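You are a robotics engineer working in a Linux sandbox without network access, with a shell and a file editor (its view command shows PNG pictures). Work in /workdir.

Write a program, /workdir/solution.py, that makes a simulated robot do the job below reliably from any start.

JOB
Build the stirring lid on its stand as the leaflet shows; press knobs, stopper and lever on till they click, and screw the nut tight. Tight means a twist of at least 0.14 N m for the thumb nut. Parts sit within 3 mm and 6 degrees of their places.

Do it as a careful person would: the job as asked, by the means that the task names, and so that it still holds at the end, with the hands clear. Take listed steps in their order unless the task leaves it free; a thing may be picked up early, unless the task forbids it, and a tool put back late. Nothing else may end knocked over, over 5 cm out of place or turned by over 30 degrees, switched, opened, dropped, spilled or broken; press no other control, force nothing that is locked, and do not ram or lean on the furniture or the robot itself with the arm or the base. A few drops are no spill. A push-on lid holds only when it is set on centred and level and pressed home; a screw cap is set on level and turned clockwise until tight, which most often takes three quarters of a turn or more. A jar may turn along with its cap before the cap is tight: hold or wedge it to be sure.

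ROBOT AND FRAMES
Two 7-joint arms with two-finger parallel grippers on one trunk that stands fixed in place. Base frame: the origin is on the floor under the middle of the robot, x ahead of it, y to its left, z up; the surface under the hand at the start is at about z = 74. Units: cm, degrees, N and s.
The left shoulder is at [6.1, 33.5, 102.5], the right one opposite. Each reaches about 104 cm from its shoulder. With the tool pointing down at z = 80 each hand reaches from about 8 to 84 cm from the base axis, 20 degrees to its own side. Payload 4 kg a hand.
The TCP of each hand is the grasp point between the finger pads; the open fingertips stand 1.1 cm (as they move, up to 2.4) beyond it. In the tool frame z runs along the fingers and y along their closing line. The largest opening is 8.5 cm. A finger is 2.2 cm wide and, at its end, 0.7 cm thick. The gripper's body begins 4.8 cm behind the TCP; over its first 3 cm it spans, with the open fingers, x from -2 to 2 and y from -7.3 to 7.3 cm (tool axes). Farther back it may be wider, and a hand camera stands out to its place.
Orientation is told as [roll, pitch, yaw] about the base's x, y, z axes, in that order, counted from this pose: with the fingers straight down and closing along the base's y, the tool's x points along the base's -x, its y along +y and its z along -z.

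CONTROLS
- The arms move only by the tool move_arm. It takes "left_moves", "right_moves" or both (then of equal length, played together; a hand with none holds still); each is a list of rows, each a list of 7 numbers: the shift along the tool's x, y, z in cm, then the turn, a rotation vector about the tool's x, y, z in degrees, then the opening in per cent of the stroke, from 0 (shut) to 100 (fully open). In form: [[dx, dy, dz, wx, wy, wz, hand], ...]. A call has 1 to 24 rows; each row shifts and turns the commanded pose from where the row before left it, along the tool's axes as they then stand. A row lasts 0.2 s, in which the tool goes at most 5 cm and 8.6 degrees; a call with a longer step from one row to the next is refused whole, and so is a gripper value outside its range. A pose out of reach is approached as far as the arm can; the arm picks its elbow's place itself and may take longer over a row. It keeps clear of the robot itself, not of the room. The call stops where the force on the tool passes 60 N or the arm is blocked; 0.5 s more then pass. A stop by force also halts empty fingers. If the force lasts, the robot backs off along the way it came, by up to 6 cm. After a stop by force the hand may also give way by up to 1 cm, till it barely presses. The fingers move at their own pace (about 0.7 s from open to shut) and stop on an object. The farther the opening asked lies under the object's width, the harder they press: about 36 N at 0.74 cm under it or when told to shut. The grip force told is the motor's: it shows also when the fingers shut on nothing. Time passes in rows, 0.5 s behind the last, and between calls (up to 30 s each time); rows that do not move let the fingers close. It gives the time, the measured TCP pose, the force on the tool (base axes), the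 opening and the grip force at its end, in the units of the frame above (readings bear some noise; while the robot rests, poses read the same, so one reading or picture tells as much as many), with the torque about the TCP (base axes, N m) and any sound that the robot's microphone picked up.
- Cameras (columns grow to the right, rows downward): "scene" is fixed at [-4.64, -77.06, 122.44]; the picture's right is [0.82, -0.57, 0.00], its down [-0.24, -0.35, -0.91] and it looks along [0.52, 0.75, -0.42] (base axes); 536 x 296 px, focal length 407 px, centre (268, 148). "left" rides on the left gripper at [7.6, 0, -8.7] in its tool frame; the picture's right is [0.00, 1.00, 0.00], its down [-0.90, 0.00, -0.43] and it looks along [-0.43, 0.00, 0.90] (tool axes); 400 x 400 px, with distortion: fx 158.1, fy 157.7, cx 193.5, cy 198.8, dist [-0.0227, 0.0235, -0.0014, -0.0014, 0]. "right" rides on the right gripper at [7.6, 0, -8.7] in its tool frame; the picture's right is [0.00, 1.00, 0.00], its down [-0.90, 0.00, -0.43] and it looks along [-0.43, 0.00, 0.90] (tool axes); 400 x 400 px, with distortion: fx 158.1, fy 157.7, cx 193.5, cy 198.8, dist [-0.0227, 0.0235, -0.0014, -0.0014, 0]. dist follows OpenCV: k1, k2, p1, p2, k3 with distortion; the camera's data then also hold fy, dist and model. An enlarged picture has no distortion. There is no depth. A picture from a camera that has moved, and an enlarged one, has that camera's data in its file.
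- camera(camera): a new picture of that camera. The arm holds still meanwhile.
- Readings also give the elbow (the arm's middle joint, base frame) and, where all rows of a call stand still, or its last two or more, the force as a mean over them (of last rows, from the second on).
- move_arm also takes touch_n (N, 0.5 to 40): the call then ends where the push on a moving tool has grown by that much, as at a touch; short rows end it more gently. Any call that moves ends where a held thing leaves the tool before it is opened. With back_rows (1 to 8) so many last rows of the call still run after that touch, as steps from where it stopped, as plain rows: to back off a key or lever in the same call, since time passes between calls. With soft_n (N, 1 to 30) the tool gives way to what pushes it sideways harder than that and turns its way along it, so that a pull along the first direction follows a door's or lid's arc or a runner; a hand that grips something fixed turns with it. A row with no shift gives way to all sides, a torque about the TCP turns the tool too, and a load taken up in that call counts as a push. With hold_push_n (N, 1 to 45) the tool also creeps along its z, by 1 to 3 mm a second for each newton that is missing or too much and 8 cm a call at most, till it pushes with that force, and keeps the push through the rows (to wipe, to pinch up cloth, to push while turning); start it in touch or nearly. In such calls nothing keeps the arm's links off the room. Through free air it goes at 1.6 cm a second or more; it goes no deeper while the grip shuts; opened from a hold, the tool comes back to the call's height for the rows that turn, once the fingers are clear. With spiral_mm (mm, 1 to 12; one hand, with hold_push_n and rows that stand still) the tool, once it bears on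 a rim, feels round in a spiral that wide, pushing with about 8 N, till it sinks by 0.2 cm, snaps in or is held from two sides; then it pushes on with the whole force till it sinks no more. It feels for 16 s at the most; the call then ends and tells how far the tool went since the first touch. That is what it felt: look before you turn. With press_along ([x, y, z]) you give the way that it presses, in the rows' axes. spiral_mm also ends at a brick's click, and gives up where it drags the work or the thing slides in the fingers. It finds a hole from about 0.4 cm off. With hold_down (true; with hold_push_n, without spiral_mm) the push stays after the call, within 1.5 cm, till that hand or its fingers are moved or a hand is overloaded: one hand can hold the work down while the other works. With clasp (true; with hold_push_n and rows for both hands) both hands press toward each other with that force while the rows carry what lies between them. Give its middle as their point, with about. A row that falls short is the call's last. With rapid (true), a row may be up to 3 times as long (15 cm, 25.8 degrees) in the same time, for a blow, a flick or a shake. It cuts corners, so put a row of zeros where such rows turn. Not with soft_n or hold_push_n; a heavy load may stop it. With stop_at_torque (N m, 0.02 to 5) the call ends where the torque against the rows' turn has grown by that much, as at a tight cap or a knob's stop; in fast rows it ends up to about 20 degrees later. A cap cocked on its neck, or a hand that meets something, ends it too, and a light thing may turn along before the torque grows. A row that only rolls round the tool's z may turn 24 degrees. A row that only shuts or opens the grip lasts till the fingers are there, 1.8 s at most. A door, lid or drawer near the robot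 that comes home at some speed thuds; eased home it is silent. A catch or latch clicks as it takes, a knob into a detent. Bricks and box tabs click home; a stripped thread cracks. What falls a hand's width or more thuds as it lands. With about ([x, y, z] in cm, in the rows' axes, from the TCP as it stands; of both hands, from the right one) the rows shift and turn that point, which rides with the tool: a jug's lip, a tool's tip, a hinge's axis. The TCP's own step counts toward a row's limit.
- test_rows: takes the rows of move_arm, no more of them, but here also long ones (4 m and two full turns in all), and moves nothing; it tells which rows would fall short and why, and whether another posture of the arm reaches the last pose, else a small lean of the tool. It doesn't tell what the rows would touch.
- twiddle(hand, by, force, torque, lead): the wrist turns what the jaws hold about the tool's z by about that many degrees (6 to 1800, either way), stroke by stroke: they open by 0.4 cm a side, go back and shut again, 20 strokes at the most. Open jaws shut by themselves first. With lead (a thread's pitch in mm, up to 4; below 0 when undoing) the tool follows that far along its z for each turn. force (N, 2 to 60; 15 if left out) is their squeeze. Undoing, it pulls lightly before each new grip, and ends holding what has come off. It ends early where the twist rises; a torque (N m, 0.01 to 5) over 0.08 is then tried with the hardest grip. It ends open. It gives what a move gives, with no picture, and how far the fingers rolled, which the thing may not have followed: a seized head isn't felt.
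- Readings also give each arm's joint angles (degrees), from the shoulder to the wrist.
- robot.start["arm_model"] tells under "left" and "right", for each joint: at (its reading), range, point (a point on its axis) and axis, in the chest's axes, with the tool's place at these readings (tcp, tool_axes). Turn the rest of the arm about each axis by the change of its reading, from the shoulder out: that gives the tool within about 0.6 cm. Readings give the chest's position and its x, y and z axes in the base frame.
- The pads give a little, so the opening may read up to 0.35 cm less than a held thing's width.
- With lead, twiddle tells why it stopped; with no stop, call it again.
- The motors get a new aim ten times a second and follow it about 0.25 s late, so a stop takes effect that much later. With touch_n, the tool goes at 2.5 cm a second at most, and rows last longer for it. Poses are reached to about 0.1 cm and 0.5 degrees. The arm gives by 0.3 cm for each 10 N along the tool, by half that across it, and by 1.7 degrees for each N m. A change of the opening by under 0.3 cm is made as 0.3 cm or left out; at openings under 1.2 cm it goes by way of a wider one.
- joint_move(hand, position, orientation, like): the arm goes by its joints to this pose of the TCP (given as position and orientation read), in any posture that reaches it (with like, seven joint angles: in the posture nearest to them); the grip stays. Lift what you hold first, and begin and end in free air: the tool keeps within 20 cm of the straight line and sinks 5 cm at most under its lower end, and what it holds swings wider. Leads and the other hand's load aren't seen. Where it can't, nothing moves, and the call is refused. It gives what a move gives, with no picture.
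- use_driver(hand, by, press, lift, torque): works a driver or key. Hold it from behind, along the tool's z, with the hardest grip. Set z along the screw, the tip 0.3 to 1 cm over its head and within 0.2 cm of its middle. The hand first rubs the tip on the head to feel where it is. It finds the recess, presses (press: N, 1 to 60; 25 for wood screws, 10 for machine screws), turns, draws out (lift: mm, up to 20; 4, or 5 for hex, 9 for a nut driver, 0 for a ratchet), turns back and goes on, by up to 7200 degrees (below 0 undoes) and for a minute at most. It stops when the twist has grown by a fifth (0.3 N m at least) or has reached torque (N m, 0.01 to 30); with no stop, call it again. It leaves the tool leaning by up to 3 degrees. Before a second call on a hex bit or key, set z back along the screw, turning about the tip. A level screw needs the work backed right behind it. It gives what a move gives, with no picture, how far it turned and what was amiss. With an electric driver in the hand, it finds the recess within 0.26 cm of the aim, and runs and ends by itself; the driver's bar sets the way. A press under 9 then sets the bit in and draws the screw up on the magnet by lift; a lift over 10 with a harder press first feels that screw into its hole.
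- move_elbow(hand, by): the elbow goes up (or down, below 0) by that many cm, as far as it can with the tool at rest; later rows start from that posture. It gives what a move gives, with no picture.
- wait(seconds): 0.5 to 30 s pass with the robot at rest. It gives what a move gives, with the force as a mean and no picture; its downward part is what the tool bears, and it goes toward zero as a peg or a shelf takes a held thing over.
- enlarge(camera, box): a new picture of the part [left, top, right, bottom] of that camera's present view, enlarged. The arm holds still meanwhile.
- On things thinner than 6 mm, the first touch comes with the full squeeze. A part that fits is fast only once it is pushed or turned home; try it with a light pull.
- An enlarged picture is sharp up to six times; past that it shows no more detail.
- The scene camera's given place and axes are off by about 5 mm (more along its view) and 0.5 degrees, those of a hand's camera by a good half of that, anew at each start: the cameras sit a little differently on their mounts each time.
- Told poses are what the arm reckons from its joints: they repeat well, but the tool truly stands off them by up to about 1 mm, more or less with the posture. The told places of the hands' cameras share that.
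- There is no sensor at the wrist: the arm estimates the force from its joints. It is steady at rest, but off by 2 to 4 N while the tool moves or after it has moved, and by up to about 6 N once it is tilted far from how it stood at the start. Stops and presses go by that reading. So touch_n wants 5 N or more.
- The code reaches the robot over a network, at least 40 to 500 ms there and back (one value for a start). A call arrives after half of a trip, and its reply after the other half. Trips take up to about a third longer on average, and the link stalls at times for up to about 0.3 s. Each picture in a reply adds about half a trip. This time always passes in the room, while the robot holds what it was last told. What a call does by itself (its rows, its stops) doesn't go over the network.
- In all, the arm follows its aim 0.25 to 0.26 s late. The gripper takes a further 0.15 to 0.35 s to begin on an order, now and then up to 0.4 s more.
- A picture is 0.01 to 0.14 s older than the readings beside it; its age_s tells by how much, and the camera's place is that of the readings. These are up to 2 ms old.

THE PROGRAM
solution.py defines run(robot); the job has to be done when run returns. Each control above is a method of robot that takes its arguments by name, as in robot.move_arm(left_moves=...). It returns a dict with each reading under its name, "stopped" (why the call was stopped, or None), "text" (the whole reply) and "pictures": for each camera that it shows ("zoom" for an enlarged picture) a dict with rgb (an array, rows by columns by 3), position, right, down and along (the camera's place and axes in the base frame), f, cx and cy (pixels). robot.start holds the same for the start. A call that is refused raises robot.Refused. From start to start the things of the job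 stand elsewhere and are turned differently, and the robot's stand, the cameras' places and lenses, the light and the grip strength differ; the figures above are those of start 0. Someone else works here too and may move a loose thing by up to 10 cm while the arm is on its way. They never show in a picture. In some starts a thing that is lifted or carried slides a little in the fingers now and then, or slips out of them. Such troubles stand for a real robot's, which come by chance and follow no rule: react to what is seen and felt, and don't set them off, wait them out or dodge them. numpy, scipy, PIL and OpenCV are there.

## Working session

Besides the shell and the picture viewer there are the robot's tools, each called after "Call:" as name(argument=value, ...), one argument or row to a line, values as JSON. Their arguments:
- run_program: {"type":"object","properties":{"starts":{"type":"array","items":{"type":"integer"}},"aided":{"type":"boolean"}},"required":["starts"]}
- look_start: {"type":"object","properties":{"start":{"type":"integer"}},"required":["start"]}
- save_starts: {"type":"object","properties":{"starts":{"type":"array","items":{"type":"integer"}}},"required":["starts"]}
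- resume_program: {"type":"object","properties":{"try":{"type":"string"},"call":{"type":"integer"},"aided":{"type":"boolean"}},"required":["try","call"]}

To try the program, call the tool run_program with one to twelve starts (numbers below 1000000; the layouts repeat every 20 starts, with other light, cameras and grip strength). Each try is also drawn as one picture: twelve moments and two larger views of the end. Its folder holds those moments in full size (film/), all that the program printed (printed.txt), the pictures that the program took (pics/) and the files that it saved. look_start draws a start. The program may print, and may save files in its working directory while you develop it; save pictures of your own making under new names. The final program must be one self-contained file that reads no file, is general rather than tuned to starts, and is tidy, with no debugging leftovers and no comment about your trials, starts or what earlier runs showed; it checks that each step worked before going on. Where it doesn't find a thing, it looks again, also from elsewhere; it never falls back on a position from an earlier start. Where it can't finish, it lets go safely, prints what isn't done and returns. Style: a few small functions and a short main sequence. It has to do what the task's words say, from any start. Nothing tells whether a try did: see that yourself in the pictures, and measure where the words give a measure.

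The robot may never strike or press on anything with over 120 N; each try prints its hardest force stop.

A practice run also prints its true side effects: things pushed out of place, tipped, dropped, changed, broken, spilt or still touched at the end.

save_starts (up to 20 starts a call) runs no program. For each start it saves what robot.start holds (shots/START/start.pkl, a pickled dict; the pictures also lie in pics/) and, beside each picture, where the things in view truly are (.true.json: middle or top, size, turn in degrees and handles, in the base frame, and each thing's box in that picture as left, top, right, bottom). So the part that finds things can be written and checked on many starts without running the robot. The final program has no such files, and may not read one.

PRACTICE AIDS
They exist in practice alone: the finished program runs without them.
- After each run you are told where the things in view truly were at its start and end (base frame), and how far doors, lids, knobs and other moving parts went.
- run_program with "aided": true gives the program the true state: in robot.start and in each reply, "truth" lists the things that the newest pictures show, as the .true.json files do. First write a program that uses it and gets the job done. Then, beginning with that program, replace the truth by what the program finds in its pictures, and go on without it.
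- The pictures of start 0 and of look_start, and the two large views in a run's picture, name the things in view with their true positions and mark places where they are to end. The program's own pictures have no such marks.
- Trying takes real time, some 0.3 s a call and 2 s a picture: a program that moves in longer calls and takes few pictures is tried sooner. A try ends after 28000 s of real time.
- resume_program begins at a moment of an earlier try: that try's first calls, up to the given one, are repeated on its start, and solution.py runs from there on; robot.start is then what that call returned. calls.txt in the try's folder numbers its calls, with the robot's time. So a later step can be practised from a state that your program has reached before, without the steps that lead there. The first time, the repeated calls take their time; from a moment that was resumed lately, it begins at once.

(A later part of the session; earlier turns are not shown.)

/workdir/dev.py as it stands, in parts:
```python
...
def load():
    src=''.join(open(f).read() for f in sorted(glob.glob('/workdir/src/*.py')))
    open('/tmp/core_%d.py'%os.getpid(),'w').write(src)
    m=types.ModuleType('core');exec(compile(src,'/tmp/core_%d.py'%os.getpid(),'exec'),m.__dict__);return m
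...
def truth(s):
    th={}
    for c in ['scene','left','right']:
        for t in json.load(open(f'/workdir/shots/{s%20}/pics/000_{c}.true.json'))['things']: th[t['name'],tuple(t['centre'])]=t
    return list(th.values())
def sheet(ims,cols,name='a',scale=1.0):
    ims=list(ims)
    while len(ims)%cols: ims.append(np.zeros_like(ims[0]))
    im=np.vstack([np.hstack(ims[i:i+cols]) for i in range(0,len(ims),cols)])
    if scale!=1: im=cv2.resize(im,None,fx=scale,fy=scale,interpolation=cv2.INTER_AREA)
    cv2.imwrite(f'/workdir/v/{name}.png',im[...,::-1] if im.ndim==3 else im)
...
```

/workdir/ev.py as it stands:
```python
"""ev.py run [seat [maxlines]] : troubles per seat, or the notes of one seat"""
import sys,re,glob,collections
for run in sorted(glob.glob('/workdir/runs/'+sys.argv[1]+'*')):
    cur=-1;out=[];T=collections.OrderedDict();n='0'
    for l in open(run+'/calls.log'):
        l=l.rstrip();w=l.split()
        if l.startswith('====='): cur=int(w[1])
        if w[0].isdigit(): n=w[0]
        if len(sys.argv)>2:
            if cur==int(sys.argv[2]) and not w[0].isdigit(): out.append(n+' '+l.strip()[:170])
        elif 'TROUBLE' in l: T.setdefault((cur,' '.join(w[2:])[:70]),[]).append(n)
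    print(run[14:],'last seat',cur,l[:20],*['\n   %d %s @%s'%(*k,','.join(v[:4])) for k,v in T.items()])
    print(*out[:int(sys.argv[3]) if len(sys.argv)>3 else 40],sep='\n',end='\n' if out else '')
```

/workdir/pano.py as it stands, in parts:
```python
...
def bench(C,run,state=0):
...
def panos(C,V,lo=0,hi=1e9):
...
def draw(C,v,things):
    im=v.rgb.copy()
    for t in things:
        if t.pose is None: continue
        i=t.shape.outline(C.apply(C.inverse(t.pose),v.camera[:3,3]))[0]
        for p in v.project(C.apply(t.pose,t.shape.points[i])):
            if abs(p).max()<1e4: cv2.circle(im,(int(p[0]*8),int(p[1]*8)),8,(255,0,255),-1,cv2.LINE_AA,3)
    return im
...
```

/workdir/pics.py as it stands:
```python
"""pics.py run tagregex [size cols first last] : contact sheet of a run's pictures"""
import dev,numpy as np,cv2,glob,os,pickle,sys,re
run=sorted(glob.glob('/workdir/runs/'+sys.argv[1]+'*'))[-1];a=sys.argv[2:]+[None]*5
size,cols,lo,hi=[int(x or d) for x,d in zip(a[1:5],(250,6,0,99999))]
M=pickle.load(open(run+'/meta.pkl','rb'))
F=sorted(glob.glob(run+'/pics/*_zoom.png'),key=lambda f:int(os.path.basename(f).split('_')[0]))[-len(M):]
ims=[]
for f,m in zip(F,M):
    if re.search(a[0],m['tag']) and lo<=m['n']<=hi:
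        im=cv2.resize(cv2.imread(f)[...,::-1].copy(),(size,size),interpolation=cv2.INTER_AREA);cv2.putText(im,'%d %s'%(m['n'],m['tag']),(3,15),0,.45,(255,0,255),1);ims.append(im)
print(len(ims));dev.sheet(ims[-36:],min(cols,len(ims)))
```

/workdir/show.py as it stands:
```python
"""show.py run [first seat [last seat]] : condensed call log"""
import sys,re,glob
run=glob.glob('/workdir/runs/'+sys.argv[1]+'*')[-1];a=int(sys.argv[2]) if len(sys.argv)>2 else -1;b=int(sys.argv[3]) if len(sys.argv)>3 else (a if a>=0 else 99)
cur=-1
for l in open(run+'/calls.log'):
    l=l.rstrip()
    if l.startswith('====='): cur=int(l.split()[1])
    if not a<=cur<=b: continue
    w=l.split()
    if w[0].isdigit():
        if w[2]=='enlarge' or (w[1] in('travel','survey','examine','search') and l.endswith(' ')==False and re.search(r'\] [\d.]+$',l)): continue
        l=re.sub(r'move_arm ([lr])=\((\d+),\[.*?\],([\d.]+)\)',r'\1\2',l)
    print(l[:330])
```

```bash
cd /workdir; for r in 019_start11 019_start14 019_start7 019_start3 016_start0 015_start0; do echo $r; grep -E "=====|hold_push_n" runs/$r/calls.log | sed -E 's/press_along=\[[^]]*\]//; s/move_arm ([lr])=\([^)]*\)/\1/' | cut -c1-200 | grep -B1 hold_push | grep -v '^--' | head -24; done
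```

```text
019_start11
===== 2 knob
229 insert r hold_push_n=22.0  -> [56.75,6.18,85.54] [0.5,-0.1,-60.2] [-5.9,-4.8,19.8] 1.48  heard: snap
===== 3 knob
264 insert r hold_push_n=22.0  -> [57.33,12.44,85.57] [-0.1,-0.1,30.1] [-5.5,-2.9,18.1] 1.48  heard: snap
===== 4 knob
377 insert l hold_push_n=22.0  -> [49.17,12.13,85.54] [0.0,0.1,-165.0] [-4.5,1.3,19.2] 1.48  heard: snap
===== 5 knob
441 insert l hold_push_n=22.0  -> [49.08,6.19,85.51] [0.2,-0.1,-105.5] [-5.9,3.1,20.3] 1.48  heard: snap
===== 6 stopper
547 insert l hold_push_n=22.0  -> [56.86,9.6,86.44] [0.1,-14.8,-120.4] [-7.7,3.4,19.6] 1.27  heard: snap
===== 9 lever
648 insert r hold_push_n=22.0  -> [52.98,4.71,86.18] [-0.1,-0.1,89.1] [-5.1,-2.5,19.9] 1.6 
649 insert r hold_push_n=32.0  -> [52.99,4.85,85.34] [-0.2,-0.2,89.1] [-6.5,-2.7,21.5] 1.6 
650 insert r hold_push_n=42.0  -> [52.99,4.9,85.21] [-0.2,-0.2,89.1] [-10.8,-6.7,39.8] 1.6 
690 insert l hold_push_n=22.0  -> [52.87,4.88,86.08] [0.2,-14.9,-90.9] [-6.1,3.6,20.7] 1.6 
691 insert l hold_push_n=32.0  -> [52.87,4.78,85.49] [0.3,-15.0,-90.9] [-6.8,4.2,25.0] 1.6 
692 insert l hold_push_n=42.0  -> [52.88,4.82,85.42] [0.3,-15.6,-91.1] [-11.8,8.0,41.7] 1.6  heard: snap
===== 11 long spring
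761 insert r hold_push_n=8.0  spiral_mm=4.0 -> [53.04,9.49,90.21] [0.0,-0.1,119.2] [-2.3,0.3,-0.2] 1.4 stopped in row 3 (right hand): it sank and bears again, or is held from two sides; the commanded 
===== 15 thumb nut
1049 insert l hold_push_n=8.0  spiral_mm=4.0 -> [52.62,8.94,90.82] [0.8,-0.1,-89.4] [2.5,-1.1,7.6] 2.35  the left tool went since the first touch: [-0.35, -0.19, -0.13]
019_start14
===== 2 knob
250 insert r hold_push_n=22.0  -> [46.81,6.15,85.63] [0.1,-0.1,-90.1] [-8.5,-6.8,20.8] 1.48  heard: snap
===== 3 knob
324 insert r hold_push_n=22.0  -> [47.33,12.42,85.58] [0.2,0.0,-149.8] [-4.9,-5.1,19.5] 1.48  heard: snap
===== 4 knob
396 insert r hold_push_n=22.0  -> [39.22,12.09,85.59] [0.1,0.2,0.3] [-4.5,-6.6,20.6] 1.48  heard: snap
019_start7
===== 2 knob
644 insert r hold_push_n=22.0  -> [51.82,1.1,85.43] [-0.5,-0.1,90.4] [-5.7,-4.9,20.2] 1.48  heard: snap
019_start3
===== 2 knob
223 insert l hold_push_n=8.0  spiral_mm=4.0 -> [51.69,0.98,85.5] [-0.2,0.5,90.7] [0.6,-1.6,2.0] 1.48 stopped in row 3 (left hand): it sank and bears again, or is held from two sides; the commanded pos
226 insert l hold_push_n=22.0  -> [51.76,0.94,85.45] [-0.4,0.6,90.7] [-4.8,2.6,20.5] 1.48 
227 insert l hold_push_n=32.0  -> [51.9,0.81,85.28] [-0.5,0.8,90.6] [-5.9,3.3,27.0] 1.48 
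228 insert l hold_push_n=42.0  -> [51.9,0.81,85.28] [-0.5,0.8,90.6] [-10.1,6.9,42.0] 1.48 
261 insert l hold_push_n=22.0  -> [51.82,1.21,85.53] [-0.2,0.0,93.1] [-2.3,1.6,20.8] 1.48 
262 insert l hold_push_n=32.0  -> [51.84,1.15,85.26] [-0.1,0.2,93.2] [-3.8,2.3,26.8] 1.48 
263 insert l hold_push_n=42.0  -> [51.84,1.15,85.26] [-0.1,0.2,93.2] [-8.7,6.5,42.8] 1.48 
300 insert r hold_push_n=8.0  spiral_mm=4.0 -> [51.23,0.47,85.47] [0.2,-0.3,-43.0] [2.0,2.7,1.3] 1.48 stopped in row 3 (right hand): it sank and bears again, or is held from two sides; the commanded p
303 insert r hold_push_n=22.0  -> [51.23,0.5,85.48] [0.4,-0.2,-42.9] [-5.1,-3.7,21.5] 1.48 
304 insert r hold_push_n=32.0  -> [51.23,0.5,85.47] [0.6,-0.3,-42.9] [-8.1,-6.1,31.1] 1.48 
305 insert r hold_push_n=42.0  -> [51.23,0.5,85.45] [1.0,-0.4,-42.9] [-12.3,-9.6,42.1] 1.48 
344 insert l hold_push_n=8.0  spiral_mm=4.0 -> [52.01,1.1,85.51] [0.1,0.1,-89.6] [0.3,0.0,-0.1] 1.44 stopped in row 3 (left hand): it sank and bears again, or is held from two sides; the commanded pos
347 insert l hold_push_n=22.0  -> [52.06,1.03,85.48] [0.4,0.0,-89.5] [-5.6,3.9,20.5] 1.48 
348 insert l hold_push_n=32.0  -> [52.11,0.97,85.25] [0.3,-0.1,-89.5] [-9.0,4.9,30.4] 1.44 
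349 insert l hold_push_n=42.0  -> [52.11,0.97,85.25] [0.3,-0.1,-89.5] [-11.9,7.2,41.5] 1.44 
385 insert r hold_push_n=22.0  -> [51.66,0.99,85.61] [0.7,-0.1,-45.9] [-7.5,-3.8,22.5] 1.48 
386 insert r hold_push_n=32.0  -> [51.65,0.98,85.59] [1.2,0.0,-45.8] [-9.6,-5.0,31.9] 1.48 
387 insert r hold_push_n=42.0  -> [51.63,0.99,85.58] [1.6,0.0,-45.8] [-13.5,-8.1,42.9] 1.48 
016_start0
015_start0
```

```bash
cd /workdir; python3 ev.py 019_start7 2 30; python3 pics.py 019_start7 'examine' 300 4 648 660
```

```text
019_start7 last seat 3 cpu 257
579 ===== 2 knob
588 recognise knob 0.80 [ 42.84 -12.6   75.98] t90.0 y-99.2 ERR [0.04 0.   0.08] true t90 y-7
588 hole_shows 0.09
588 plan_move r 4.5 w1.5 pick(0.8 tilt 30 yaw 80 o2.7) place(2.3 tilt 60 yaw 135 o2.7) end tilt 0
593 fit knob 0.69 [ 42.73 -12.91  75.98] t90.0 y81.1 moved [-0.11 -0.31 -0.  ] ERR [-0.07 -0.31  0.08] true t90 y-7
595 lower -0.03
598 fit knob 0.63 [ 42.8  -12.86  79.54] t89.9 y155.6 moved [-0.1   0.04  0.04] ERR [-0.1  -0.26  0.04] true t90 y170
604 fit knob 0.45 [34.47  3.99 77.93] t0.4 y135.2 moved [ 0.06 -0.06  0.04] ERR [-0.13  0.09  0.13] true t3 y135
606 lower 0.33
620 recognise knob 0.57 [34.62  3.85 74.91] t180.0 y140.7 ERR [ 0.02 -0.05 -0.09] true t0 y135
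620 hole_shows -0.35
620 plan_move r 0.3 w1.5 pick(0.1 tilt 0 yaw 141 o2.7) place(0.2 tilt 0 yaw 90 o2.7) end tilt 0
629 fit knob 0.67 [34.57  3.97 74.91] t0.0 y149.2 moved [-0.05  0.12  0.  ] ERR [-0.03  0.07 -0.09] true t0 y135
631 lower -0.05
634 fit knob 0.68 [34.51  4.06 78.46] t0.3 y140.7 moved [0.01 0.03 0.01] ERR [ 0.01  0.06 -0.04] true t1 y135
636 fit lid 0.73 [47.92  1.47 82.82] t0.0 y-89.5 moved [-0.03  0.11  0.  ] ERR [ 0.02 -0.03 -0.08] true t0 y-90
637 fit knob 0.72 [51.67  0.89 87.17] t0.1 y90.0 moved [-0.1  -0.04 -0.03] ERR [-0.03 -0.01 -0.03] true t1 y84
639 fit lid 0.71 [47.96  1.47 82.82] t0.0 y-89.5 moved [ 0.04 -0.    0.  ] ERR [ 0.06 -0.03 -0.08] true t0 y-90
640 fit knob 0.75 [51.76  1.18 85.25] t0.1 y90.5 moved [ 0.02 -0.02 -0.02] ERR [-0.04 -0.02 -0.15] true t1 y85
642 lower -0.01
643 lower 0.11
647 fit lid 0.79 [48.02  1.44 82.82] t0.0 y-89.8 moved [ 0.06 -0.03  0.  ] ERR [ 0.02 -0.06 -0.08] true t0 y-90
648 fit knob 0.75 [51.84  1.14 83.69] t0.0 y-79.0 moved [0.02 0.04 0.  ] ERR [ 0.04  0.04 -0.11] true t0 y85
648 STATE 3 call 648 cpu 159
4
```

View /workdir/v/a.png

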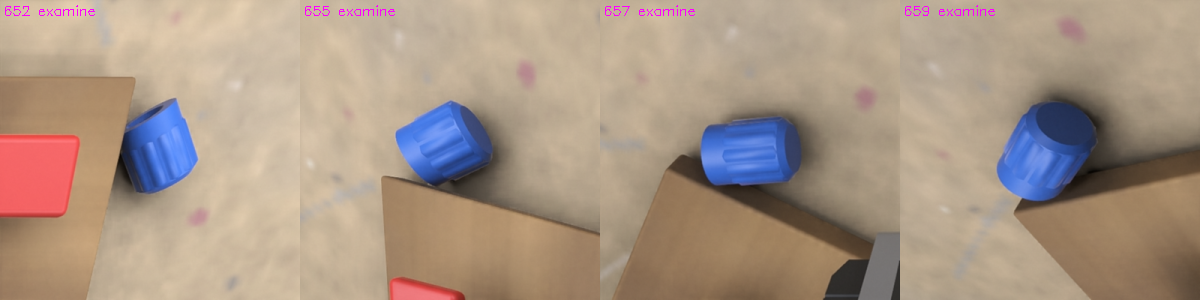

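```bash
cd /workdir; python3 - <<'E'
import dev,numpy as np
ab={'clamp knob':'K','vent stopper':'St','spout shutter':'Sh','short spring':'ss','thumb lever':'Lv','shaft seal':'Se','long spring':'ls','link frame':'Li','thrust washer':'W','drive bar':'B','thumb nut':'N','pouring lid':'Lid','stirring paddle':'P'}
names=set()
for s in range(20):
    T=dev.truth(s);names|={t['name'] for t in T}
    W=[t for t in T if t['name']=='thrust washer']
    if not W: print(s,'no washer');continue
    c=np.array(W[0]['centre'])[:2]+[.5,15.5]+np.array([-4.05,-24.5])
    print(s,c.round(1),*['%s(%.1f,%.1f,%.1f t%d y%d)'%(ab[t['name']],*(np.array(t['centre'])[:2]-c),t['centre'][2]-74,t['tilt'],t['yaw']) for t in sorted(T,key=lambda t:t['name']) if t['name'] in('clamp knob','vent stopper','thumb nut','shaft seal','thumb lever')])
print(names)
E
```

```text
0 [ 43.8 -21.7] K(-9.0,14.6,1.0 t0 y96) K(-1.5,5.3,1.9 t90 y35) K(-7.5,-1.4,2.2 t0 y-90) K(-12.7,-7.9,0.7 t90 y162) Se(-2.0,9.0,1.6 t0 y-90) Lv(8.5,-4.3,2.7 t0 y-90) N(-9.0,4.3,2.0 t0 y-65) St(8.5,-15.0,0.7 t90 y-90)
1 [ 48.8 -16.7] K(-1.1,-8.7,1.9 t90 y-26) K(2.0,-3.7,1.9 t90 y111) K(-7.5,-1.4,2.2 t0 y-90) K(-10.5,-8.8,1.9 t90 y-174) Se(-5.6,-9.6,1.6 t0 y99) Lv(8.5,-4.3,2.7 t0 y-90) N(-1.6,9.4,2.0 t0 y-41) St(-10.2,9.6,1.8 t90 y81)
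2 [48.8 -6.7] K(-2.1,13.2,1.0 t180 y-27) K(-7.5,3.8,2.2 t0 y-90) K(-7.1,-4.7,1.9 t90 y-3) K(-13.4,-7.4,0.7 t87 y-139) Se(-2.0,9.0,1.6 t0 y-90) Lv(8.5,-4.3,2.7 t0 y-90) N(-2.0,-6.6,2.0 t0 y-90) St(4.9,-6.0,1.8 t90 y-46)
3 [ 43.8 -21.7] K(-7.6,-0.2,1.9 t90 y3) K(4.0,5.3,1.9 t90 y-5) K(-5.8,-5.1,1.9 t90 y-64) K(-3.5,11.0,1.9 t90 y-83) Se(-10.6,5.3,1.6 t0 y-96) Lv(8.5,-4.3,2.7 t0 y-90) N(1.9,-11.0,1.4 t39 y176) St(-5.2,-9.9,1.8 t90 y154)
4 [ 43.8 -21.7] K(-3.1,10.6,1.9 t90 y22) K(-7.4,2.4,1.9 t90 y-82) K(4.9,-2.2,1.9 t90 y90) K(-7.5,-0.1,1.9 t90 y168) Se(-9.9,-11.8,0.4 t180 y14) Lv(8.5,-4.3,2.7 t0 y-90) N(-15.5,-3.1,0.8 t180 y80) St(14.9,-8.8,0.6 t90 y41)
5 [ 38.8 -16.7] K(-8.6,5.5,1.9 t90 y103) K(-5.4,5.1,1.9 t90 y-89) K(-6.0,-2.9,1.9 t87 y-72) K(-0.5,11.8,1.9 t90 y48) Se(-12.0,12.4,0.4 t0 y52) Lv(8.5,-4.3,2.7 t0 y-90) N(-7.1,-8.1,2.0 t0 y107) St(-1.4,-9.2,1.8 t90 y36)
6 [ 43.8 -21.7] K(-10.0,8.6,1.9 t90 y-51) K(-7.5,3.8,2.2 t0 y-90) K(-3.4,3.9,1.9 t90 y-36) K(-7.5,-6.6,2.2 t0 y-90) Se(9.4,-10.8,0.4 t0 y171) Lv(8.5,-4.3,2.7 t0 y-90) N(-12.2,3.0,1.4 t42 y83) St(-7.1,-11.4,0.6 t90 y8)
7 [ 43.8 -21.7] K(9.4,-11.0,0.7 t90 y-55) K(3.2,-2.1,1.9 t90 y8) K(-6.8,-4.4,1.9 t90 y-28) K(-1.1,9.1,1.9 t90 y-7) Se(-4.5,10.2,1.6 t0 y-4) Lv(8.5,-4.3,2.7 t0 y-90) N(-13.2,-4.8,1.2 t90 y-89) St(3.5,-6.6,2.3 t0 y-90)
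8 [ 43.8 -21.7] K(-13.1,-7.0,0.7 t90 y-91) K(-7.5,3.8,2.2 t0 y-90) K(-6.0,-2.7,1.9 t90 y-81) K(-9.1,0.4,1.9 t90 y-74) Se(-2.0,9.0,1.6 t0 y-90) Lv(8.5,-4.3,2.7 t0 y-90) N(-5.2,-7.9,2.0 t0 y85) St(-5.9,12.1,1.8 t90 y30)
9 [ 43.8 -11.7] K(-8.6,14.5,0.7 t87 y100) K(2.6,-0.8,1.9 t90 y-77) K(-3.9,0.9,1.9 t90 y-85) K(-13.1,-1.4,0.7 t90 y116) Se(7.2,-11.9,0.4 t180 y-67) Lv(8.5,-4.3,2.7 t0 y-90) N(-12.2,4.7,1.4 t40 y152) St(3.5,-6.6,2.3 t0 y-90)
10 [ 43.8 -16.7] K(-14.8,3.9,0.7 t90 y106) K(-1.9,-2.8,1.9 t90 y23) K(-7.5,-1.4,2.2 t0 y-90) K(-12.9,1.5,0.7 t87 y164) Se(-6.5,10.7,1.6 t0 y-145) Lv(8.5,-4.3,2.7 t0 y-90) N(-0.6,-8.1,2.0 t0 y32) St(-10.6,-4.8,1.8 t90 y-136)
11 [ 48.8 -16.7] K(-8.5,-2.8,1.9 t90 y-47) K(-7.5,3.8,2.2 t0 y-90) K(3.1,-1.6,1.9 t90 y-1) K(-8.9,-10.5,1.0 t0 y-112) Se(-9.1,12.9,1.0 t50 y-90) Lv(8.5,-4.3,2.7 t0 y-90) N(-15.4,7.5,0.8 t180 y-177) St(-4.1,-7.6,1.8 t90 y-49)
12 [ 38.8 -16.7] K(-7.5,9.0,2.2 t0 y-90) K(-7.5,3.8,2.2 t0 y-90) K(-5.0,0.9,1.9 t90 y-55) K(4.8,-8.3,1.9 t90 y122) Se(-6.9,12.9,0.9 t52 y-166) Lv(8.5,-4.3,2.7 t0 y-90) N(-8.4,-8.8,2.0 t0 y31) St(-9.9,-1.2,1.8 t90 y-78)
13 [ 48.8 -11.7] K(-12.1,12.9,1.0 t0 y137) K(-5.5,1.7,1.9 t90 y-60) K(1.2,-1.7,1.9 t90 y20) K(-1.6,11.6,1.9 t90 y-29) Se(-11.8,4.6,1.0 t47 y-91) Lv(8.5,-4.3,2.7 t0 y-90) N(-12.1,-9.2,1.4 t46 y-107) St(1.4,-10.9,0.6 t90 y-114)
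14 [ 38.8 -16.7] K(0.5,-14.0,0.7 t87 y-21) K(2.4,-1.5,1.9 t90 y125) K(-5.5,-1.0,1.9 t90 y156) K(-11.9,-3.0,1.0 t180 y-67) Se(-9.1,-10.3,0.9 t90 y176) Lv(8.4,-2.2,2.1 t90 y174) N(-3.5,-7.5,2.0 t0 y126) St(-12.0,2.3,0.6 t90 y-87)
15 [ 43.8 -21.7] K(-4.5,16.5,0.7 t90 y-60) K(-2.2,6.9,1.9 t90 y-88) K(-3.8,1.7,1.9 t90 y-79) K(-8.9,6.7,1.9 t90 y-23) Se(-11.5,12.1,0.9 t90 y-104) Lv(8.5,-4.3,2.7 t0 y-90) N(0.9,-5.4,2.0 t0 y71) St(3.4,-9.2,1.8 t90 y179)
16 [ 38.8 -16.7] K(-14.7,4.3,0.7 t87 y-152) K(1.0,-1.9,1.9 t90 y11) K(-4.9,-1.5,1.9 t90 y69) K(-3.5,-11.7,0.7 t90 y-115) Se(-1.6,11.7,1.6 t0 y-5) Lv(9.4,-1.3,2.1 t90 y-33) N(-10.9,-4.7,2.0 t0 y-76) St(-0.5,-11.6,0.6 t90 y-19)
17 [ 38.8 -16.7] K(-12.6,7.8,1.0 t0 y-149) K(-4.9,2.5,1.9 t90 y177) K(5.4,-0.1,1.9 t90 y-77) K(-7.7,-13.7,0.7 t87 y178) Se(-2.0,9.0,1.6 t0 y-90) Lv(8.5,-4.3,2.7 t0 y-90) N(-15.0,5.6,0.8 t180 y-130) St(-6.1,8.9,1.8 t90 y-80)
18 [ 48.8 -16.7] K(-7.1,14.5,1.0 t0 y90) K(-7.5,3.8,2.2 t0 y-90) K(0.2,-4.7,1.9 t90 y172) K(-12.4,-3.6,1.0 t0 y-143) Se(4.1,-9.2,1.6 t0 y7) Lv(8.5,-4.3,2.7 t0 y-90) N(-15.4,-8.8,0.8 t180 y75) St(12.0,6.4,0.6 t90 y-17)
19 [ 43.8 -26.7] K(-7.9,12.1,1.9 t90 y39) K(3.9,5.7,1.9 t90 y89) K(5.2,0.8,1.9 t90 y-138) K(-7.5,-8.5,1.9 t90 y-19) Se(-10.6,1.2,1.6 t0 y19) Lv(8.5,-4.3,2.7 t0 y-90) N(-10.8,-4.7,2.0 t0 y-180) St(-9.9,7.2,1.8 t90 y126)
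{'spout shutter', 'drive bar', 'lid stand', 'thrust washer', 'stirring paddle', 'short spring', 'thumb lever', 'thumb nut', 'link frame', 'shaft seal', 'long spring', 'vent stopper', 'clamp knob', 'pouring lid'}
```

```bash
cd /workdir; grep -n -B4 -A1 REFUSED runs/019_start14/calls.log | cut -c1-210 | head -24;grep -n -B5 -A1 REFUSED runs/019_start11/calls.log | cut -c1-210 | head -14; grep -E "^(182|181|415|414) " runs/019_start14/more.log;  grep -E "^(914|915) " runs/019_start11/more.log; cat runs/019_start14/calls.txt | sed -n '183p;416p' | cut -c1-400;  cat runs/019_start11/calls.txt | sed -n '916p' | cut -c1-400; python3 -c "
import pickle;s=pickle.load(open('shots/0/start.pkl','rb'));print(s['arm_model']['left']['range'],s['arm_model']['right']['range'])"
```

```text
230-179 travel joint_move hand=right -> [37.98,-46.02,112.08] [0.2,0.1,-60.0] [0.5,-0.2,-1.0] 8.52 
231-180 travel move_arm r=(2,[0.01,0.03,0.04,0.15,-0.03,0.08],100.0) -> [38.01,-46.02,112.05] [0.1,0.2,-60.0] [0.5,0.3,-1.1] 8.52 
232-181 travel joint_move hand=left -> [47.06,32.53,101.83] [9.7,26.4,-61.0] [2.3,2.6,1.9] 2.76 
233-182 travel joint_move hand=left -> [47.62,6.98,92.66] [13.6,47.6,-112.4] [1.8,2.7,0.4] 2.76 
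234:183 travel joint_move hand=left REFUSED it found no way there; nothing moved
235-   TROUBLE travel the robot refused a move: it found no way there; nothing moved
--
541-412 travel joint_move hand=right -> [39.93,-39.76,94.74] [-8.4,-1.8,-21.0] [-0.2,1.5,0.8] 2.76 
542-413 travel joint_move hand=right -> [38.0,-46.0,112.02] [0.0,-0.2,-60.0] [0.1,-0.7,-1.7] 2.76 
543-414 travel move_arm r=(2,[-0.0,0.0,-0.02,-0.05,0.27,0.08],31.8) -> [38.02,-46.01,112.07] [0.2,0.5,-60.0] [-0.6,-0.4,-0.9] 2.76 
544-415 travel joint_move hand=left -> [49.02,17.65,100.74] [16.9,41.2,-82.3] [0.8,3.5,1.7] 2.68 
545:416 travel joint_move hand=left REFUSED it found no way there; nothing moved
546-   TROUBLE travel the robot refused a move: it found no way there; nothing moved
--
562-429 travel joint_move hand=right -> [39.97,-39.76,94.73] [-8.2,-1.5,-21.1] [-0.4,1.8,-1.1] 2.76 
563-430 travel joint_move hand=right -> [37.93,-46.02,112.03] [0.2,-0.1,-60.0] [0.5,0.2,-1.3] 2.76 
564-431 travel move_arm r=(2,[-0.02,0.07,-0.01,0.15,0.17,0.08],31.8) -> [38.13,-45.96,112.02] [-0.1,0.4,-59.9] [0.1,-0.2,-0.6] 2.76 
565-432 travel joint_move hand=left -> [49.01,17.59,100.61] [16.0,40.8,-82.5] [0.8,3.5,0.1] 2.64 
566:433 travel joint_move hand=left REFUSED it found no way there; nothing moved
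567-   TROUBLE travel the robot refused a move: it found no way there; nothing moved
--
583-446 travel joint_move hand=right -> [39.88,-39.79,94.8] [-8.8,-1.7,-21.0] [-0.5,2.6,-0.8] 2.76 
584-447 travel joint_move hand=right -> [38.03,-46.02,112.09] [-0.1,0.0,-60.0] [0.5,1.3,-0.7] 2.76 
585-448 travel move_arm r=(2,[0.03,-0.02,0.05,-0.15,0.07,0.08],31.8) -> [37.94,-45.99,111.98] [-0.1,0.0,-60.0] [1.3,0.7,-0.2] 2.76 
1242-911 travel joint_move hand=right -> [44.2,-35.93,95.77] [-3.5,-3.4,-49.6] [-1.9,1.2,-1.4] 2.6 
1243-912 travel joint_move hand=right -> [37.98,-46.08,112.08] [0.0,0.1,-80.0] [-1.3,0.5,-1.2] 2.6 
1244-913 travel move_arm r=(2,[0.08,0.03,0.04,-0.03,-0.11,0.14],30.6) -> [38.05,-45.97,112.06] [-0.1,0.0,-79.9] [-2.0,-0.1,-1.1] 2.6 
1245-914 travel joint_move hand=left -> [46.15,32.16,102.01] [-1.9,24.1,-70.5] [-1.9,0.8,0.0] 3.6 
1246-915 travel joint_move hand=left -> [46.2,11.34,91.93] [-0.3,44.9,-106.8] [-0.9,1.2,-0.7] 3.6 
1247:916 travel joint_move hand=left REFUSED it found no way there; nothing moved
1248-   TROUBLE travel the robot refused a move: it found no way there; nothing moved
181 290.9 0.8s [-0.49, 0.29, 0.15] 0.1 [18.4, 23.2, -0.6, 89.3, 25.2, 82.0, -142.5]
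182 293.3 0.7s [-0.47, 0.49, 0.13] 0.0 [56.4, 41.6, -3.8, 90.5, 49.9, 76.3, -146.5]
414 661.3 0.3s [-0.03, -0.05, -0.14] 0.1 [-51.8, 6.2, -32.9, 87.2, 2.9, 87.7, 139.0]
415 663.9 0.7s [-0.41, 0.1, -0.03] 0.1 [55.7, 34.3, 19.0, 84.0, 30.1, 82.4, -138.8]
914 1472.4 0.8s [0.04, -0.09, -0.02] 0.1 [15.1, 24.4, 0.0, 85.1, 18.5, 86.5, -128.8]
915 1474.8 0.6s [0.1, -0.13, 0.01] 0.0 [49.8, 44.2, -2.4, 82.5, 36.8, 85.0, -139.3]
183 295.7 s joint_move
416 667.8 s move_arm
916 1477.8 s joint_move
[[-175.0, 175.0], [-126.0, 126.0], [-175.0, 175.0], [2.0, 145.0], [-175.0, 175.0], [-117.0, 117.0], [-175.0, 175.0]] [[-175.0, 175.0], [-126.0, 126.0], [-175.0, 175.0], [2.0, 145.0], [-175.0, 175.0], [-117.0, 117.0], [-175.0, 175.0]]
```

```bash
cd /workdir; cat > t9.py <<'E'
import dev,pano,numpy as np,cv2
C=dev.load();np.set_printoptions(precision=2,suppress=True)
b,V=pano.bench(C,'019_start3',0);P=pano.panos(C,V,0,93)
print(len(P),[p.n for p in P])
dev.sheet([pano.draw(C,p,b.things) for p in P[1:3]],2,scale=.8)
E
python3 t9.py
```

```text
5 [8, 38, 46, 85, 93]
```

View /workdir/v/a.png

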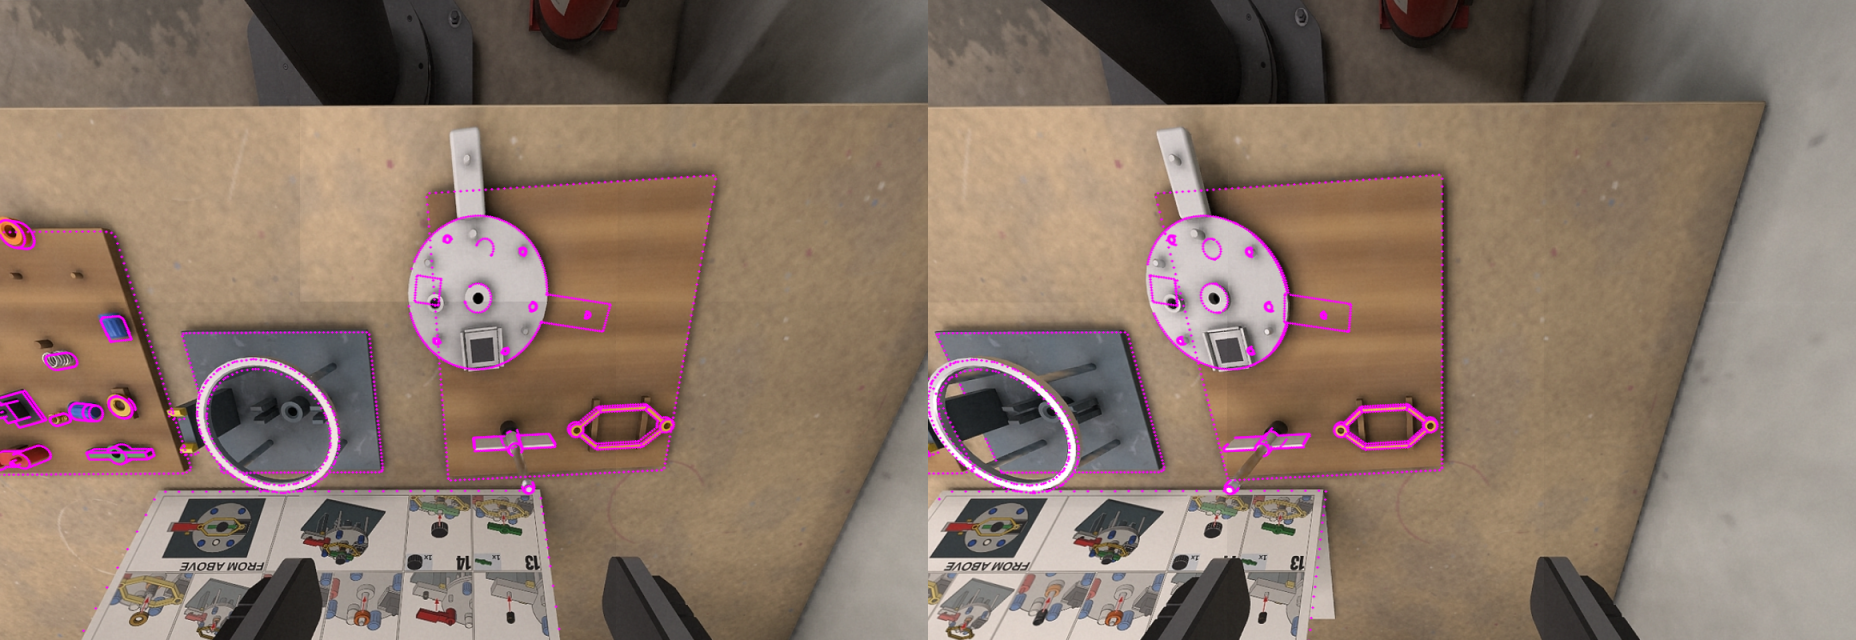

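```bash
cd /workdir; python3 show.py 019_start11 15 15 | tail -32 | cut -c1-260
```

```text
   fit thumb nut 0.47 [52.98  9.13 91.83] t0.5 y90.5 moved [ 0.   -0.02  0.01] ERR [ 0.08 -0.07  0.03] true t1 y-114
1044 insert l2 -> [52.97,9.2,91.65] [0.0,0.2,-89.3] [-0.3,-0.6,-0.3] 2.35
   fit lid 0.74 [53.01  6.46 82.92] t0.0 y-89.6 moved [ 0.01 -0.02 -0.  ] ERR [ 0.01 -0.04  0.02] true t0 y-90
   fit thumb nut 0.45 [53.02  9.1  89.97] t0.2 y90.5 moved [ 0.01 -0.01  0.01] ERR [ 0.02 -0.1  -0.03] true t0 y-114
1047 insert l2 -> [52.98,9.19,91.29] [-0.2,-0.3,-89.4] [0.1,-1.3,0.6] 2.35
1048 insert l8 touch_n=6.0 -> [52.98,9.14,90.96] [-0.1,-0.2,-89.3] [-0.2,-2.3,1.0] 2.35 stopped in row 6 (left hand): the force on the tool changed by as much as was asked; the commanded pose now lies on the row's line, as far along as the tool got
   lower 0.72
1049 insert l3 hold_push_n=8.0 press_along=[0.004719591589350878,-0.0006021913959480943,0.9999886813463204] spiral_mm=4.0 -> [52.62,8.94,90.82] [0.8,-0.1,-89.4] [2.5,-1.1,7.6] 2.35  the left tool went since the first touch: [-0.35, -0.19, -0.13]
1050 insert l5 touch_n=6.0 -> [52.63,8.93,90.82] [0.8,-0.1,-89.4] [0.2,-0.8,1.9] 2.35 stopped in row 4 (left hand): the force on the tool changed by as much as was asked; the commanded pose now lies on the row's line, as far along as the tool got
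   lower 0.58
1051 insert twiddle hand=left by=720 force=15 torque=0.22 lead=1.25 -> [52.76,9.02,90.67] [-0.6,0.8,90.5] [-1.9,0.7,-0.3] 3.55  fingers rolled: 720.0 strokes: 5
1052 insert twiddle hand=left by=720 force=15 torque=0.22 lead=1.25 -> [52.81,9.12,90.48] [-1.2,1.0,89.7] [0.2,0.0,-1.0] 3.55  fingers rolled: 720.0 strokes: 6
1053 insert twiddle hand=left by=720 force=15 torque=0.22 lead=1.25 -> [52.81,9.3,90.35] [-1.3,1.3,95.5] [-0.4,-1.1,-1.8] 3.55 the twist at the wrist rose to the torque asked for fingers rolled: 688.0 strokes: 7
1054 insert twiddle hand=left by=720 force=15 torque=0.22 lead=1.25 -> [52.85,9.28,90.36] [-1.3,1.0,85.3] [0.3,-0.4,0.2] 3.6 the twist at the wrist rose to the torque asked for fingers rolled: 2.0 strokes: 2
1055 let_go l1 -> [52.85,9.28,90.36] [-1.3,1.0,85.3] [0.4,-0.3,0.2] 3.6
1056 let_go l5 -> [52.86,9.25,94.4] [-1.4,1.0,85.3] [-0.7,0.3,-0.7] 3.6
   fit lid 0.70 [52.91  6.47 82.92] t0.0 y-89.7 moved [-0.1   0.01 -0.  ] ERR [ 0.01 -0.03  0.02] true t0 y-90
   fit thumb nut 0.74 [52.9   9.12 88.46] t0.0 y-92.7 moved [ 0. -0. -0.] ERR [ 0.    0.02 -0.04] true t0 y-112
   fit drive bar 0.91 [52.92  9.12 87.12] t0.0 y-83.4 moved [-0.06 -0.02 -0.  ] ERR [0.02 0.02 0.02] true t0 y97
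   plan_move l 1.0 w6.0 pick(0.1 tilt 0 yaw 7 o7.2) place(0.1 tilt 0 yaw -180 o7.2) end tilt 180
1060 close_on l1 -> [52.85,9.26,94.37] [-1.3,1.0,85.3] [-0.7,0.3,-0.7] 7.2
   fit drive bar 0.83 [52.93  9.12 87.12] t180.0 y96.2 moved [ 0.01  0.   -0.  ] ERR [0.03 0.02 0.02] true t0 y97
1064 close_on l2 -> [52.92,9.13,91.21] [-0.1,0.3,6.2] [-0.6,0.6,-1.2] 7.2
1065 close_on l12 touch_n=6.0 -> [52.94,9.12,88.48] [-0.3,-0.1,6.7] [-0.7,-0.2,0.9] 7.2
   lower -0.14
1066 close_on l1 -> [52.95,9.13,88.55] [-0.4,-0.1,6.7] [-0.7,0.0,0.9] 6.0
1067 straighten l2 -> [52.97,9.17,88.55] [-0.1,-0.3,0.4] [-0.2,-0.2,0.9] 6.0
1068 let_go l1 -> [52.97,9.16,88.55] [-0.1,-0.3,0.4] [-0.1,-0.2,0.7] 7.2
1069 let_go l6 -> [52.95,9.18,92.52] [-0.1,-0.3,0.4] [-0.3,-0.3,-3.4] 7.2
   fit drive bar 0.84 [52.95  9.15 87.12] t179.6 y90.2 moved [-0.   -0.02 -0.  ] ERR [0.05 0.05 0.02] true t0 y90
STATE 16 call 1070 cpu 239
cpu 239
```

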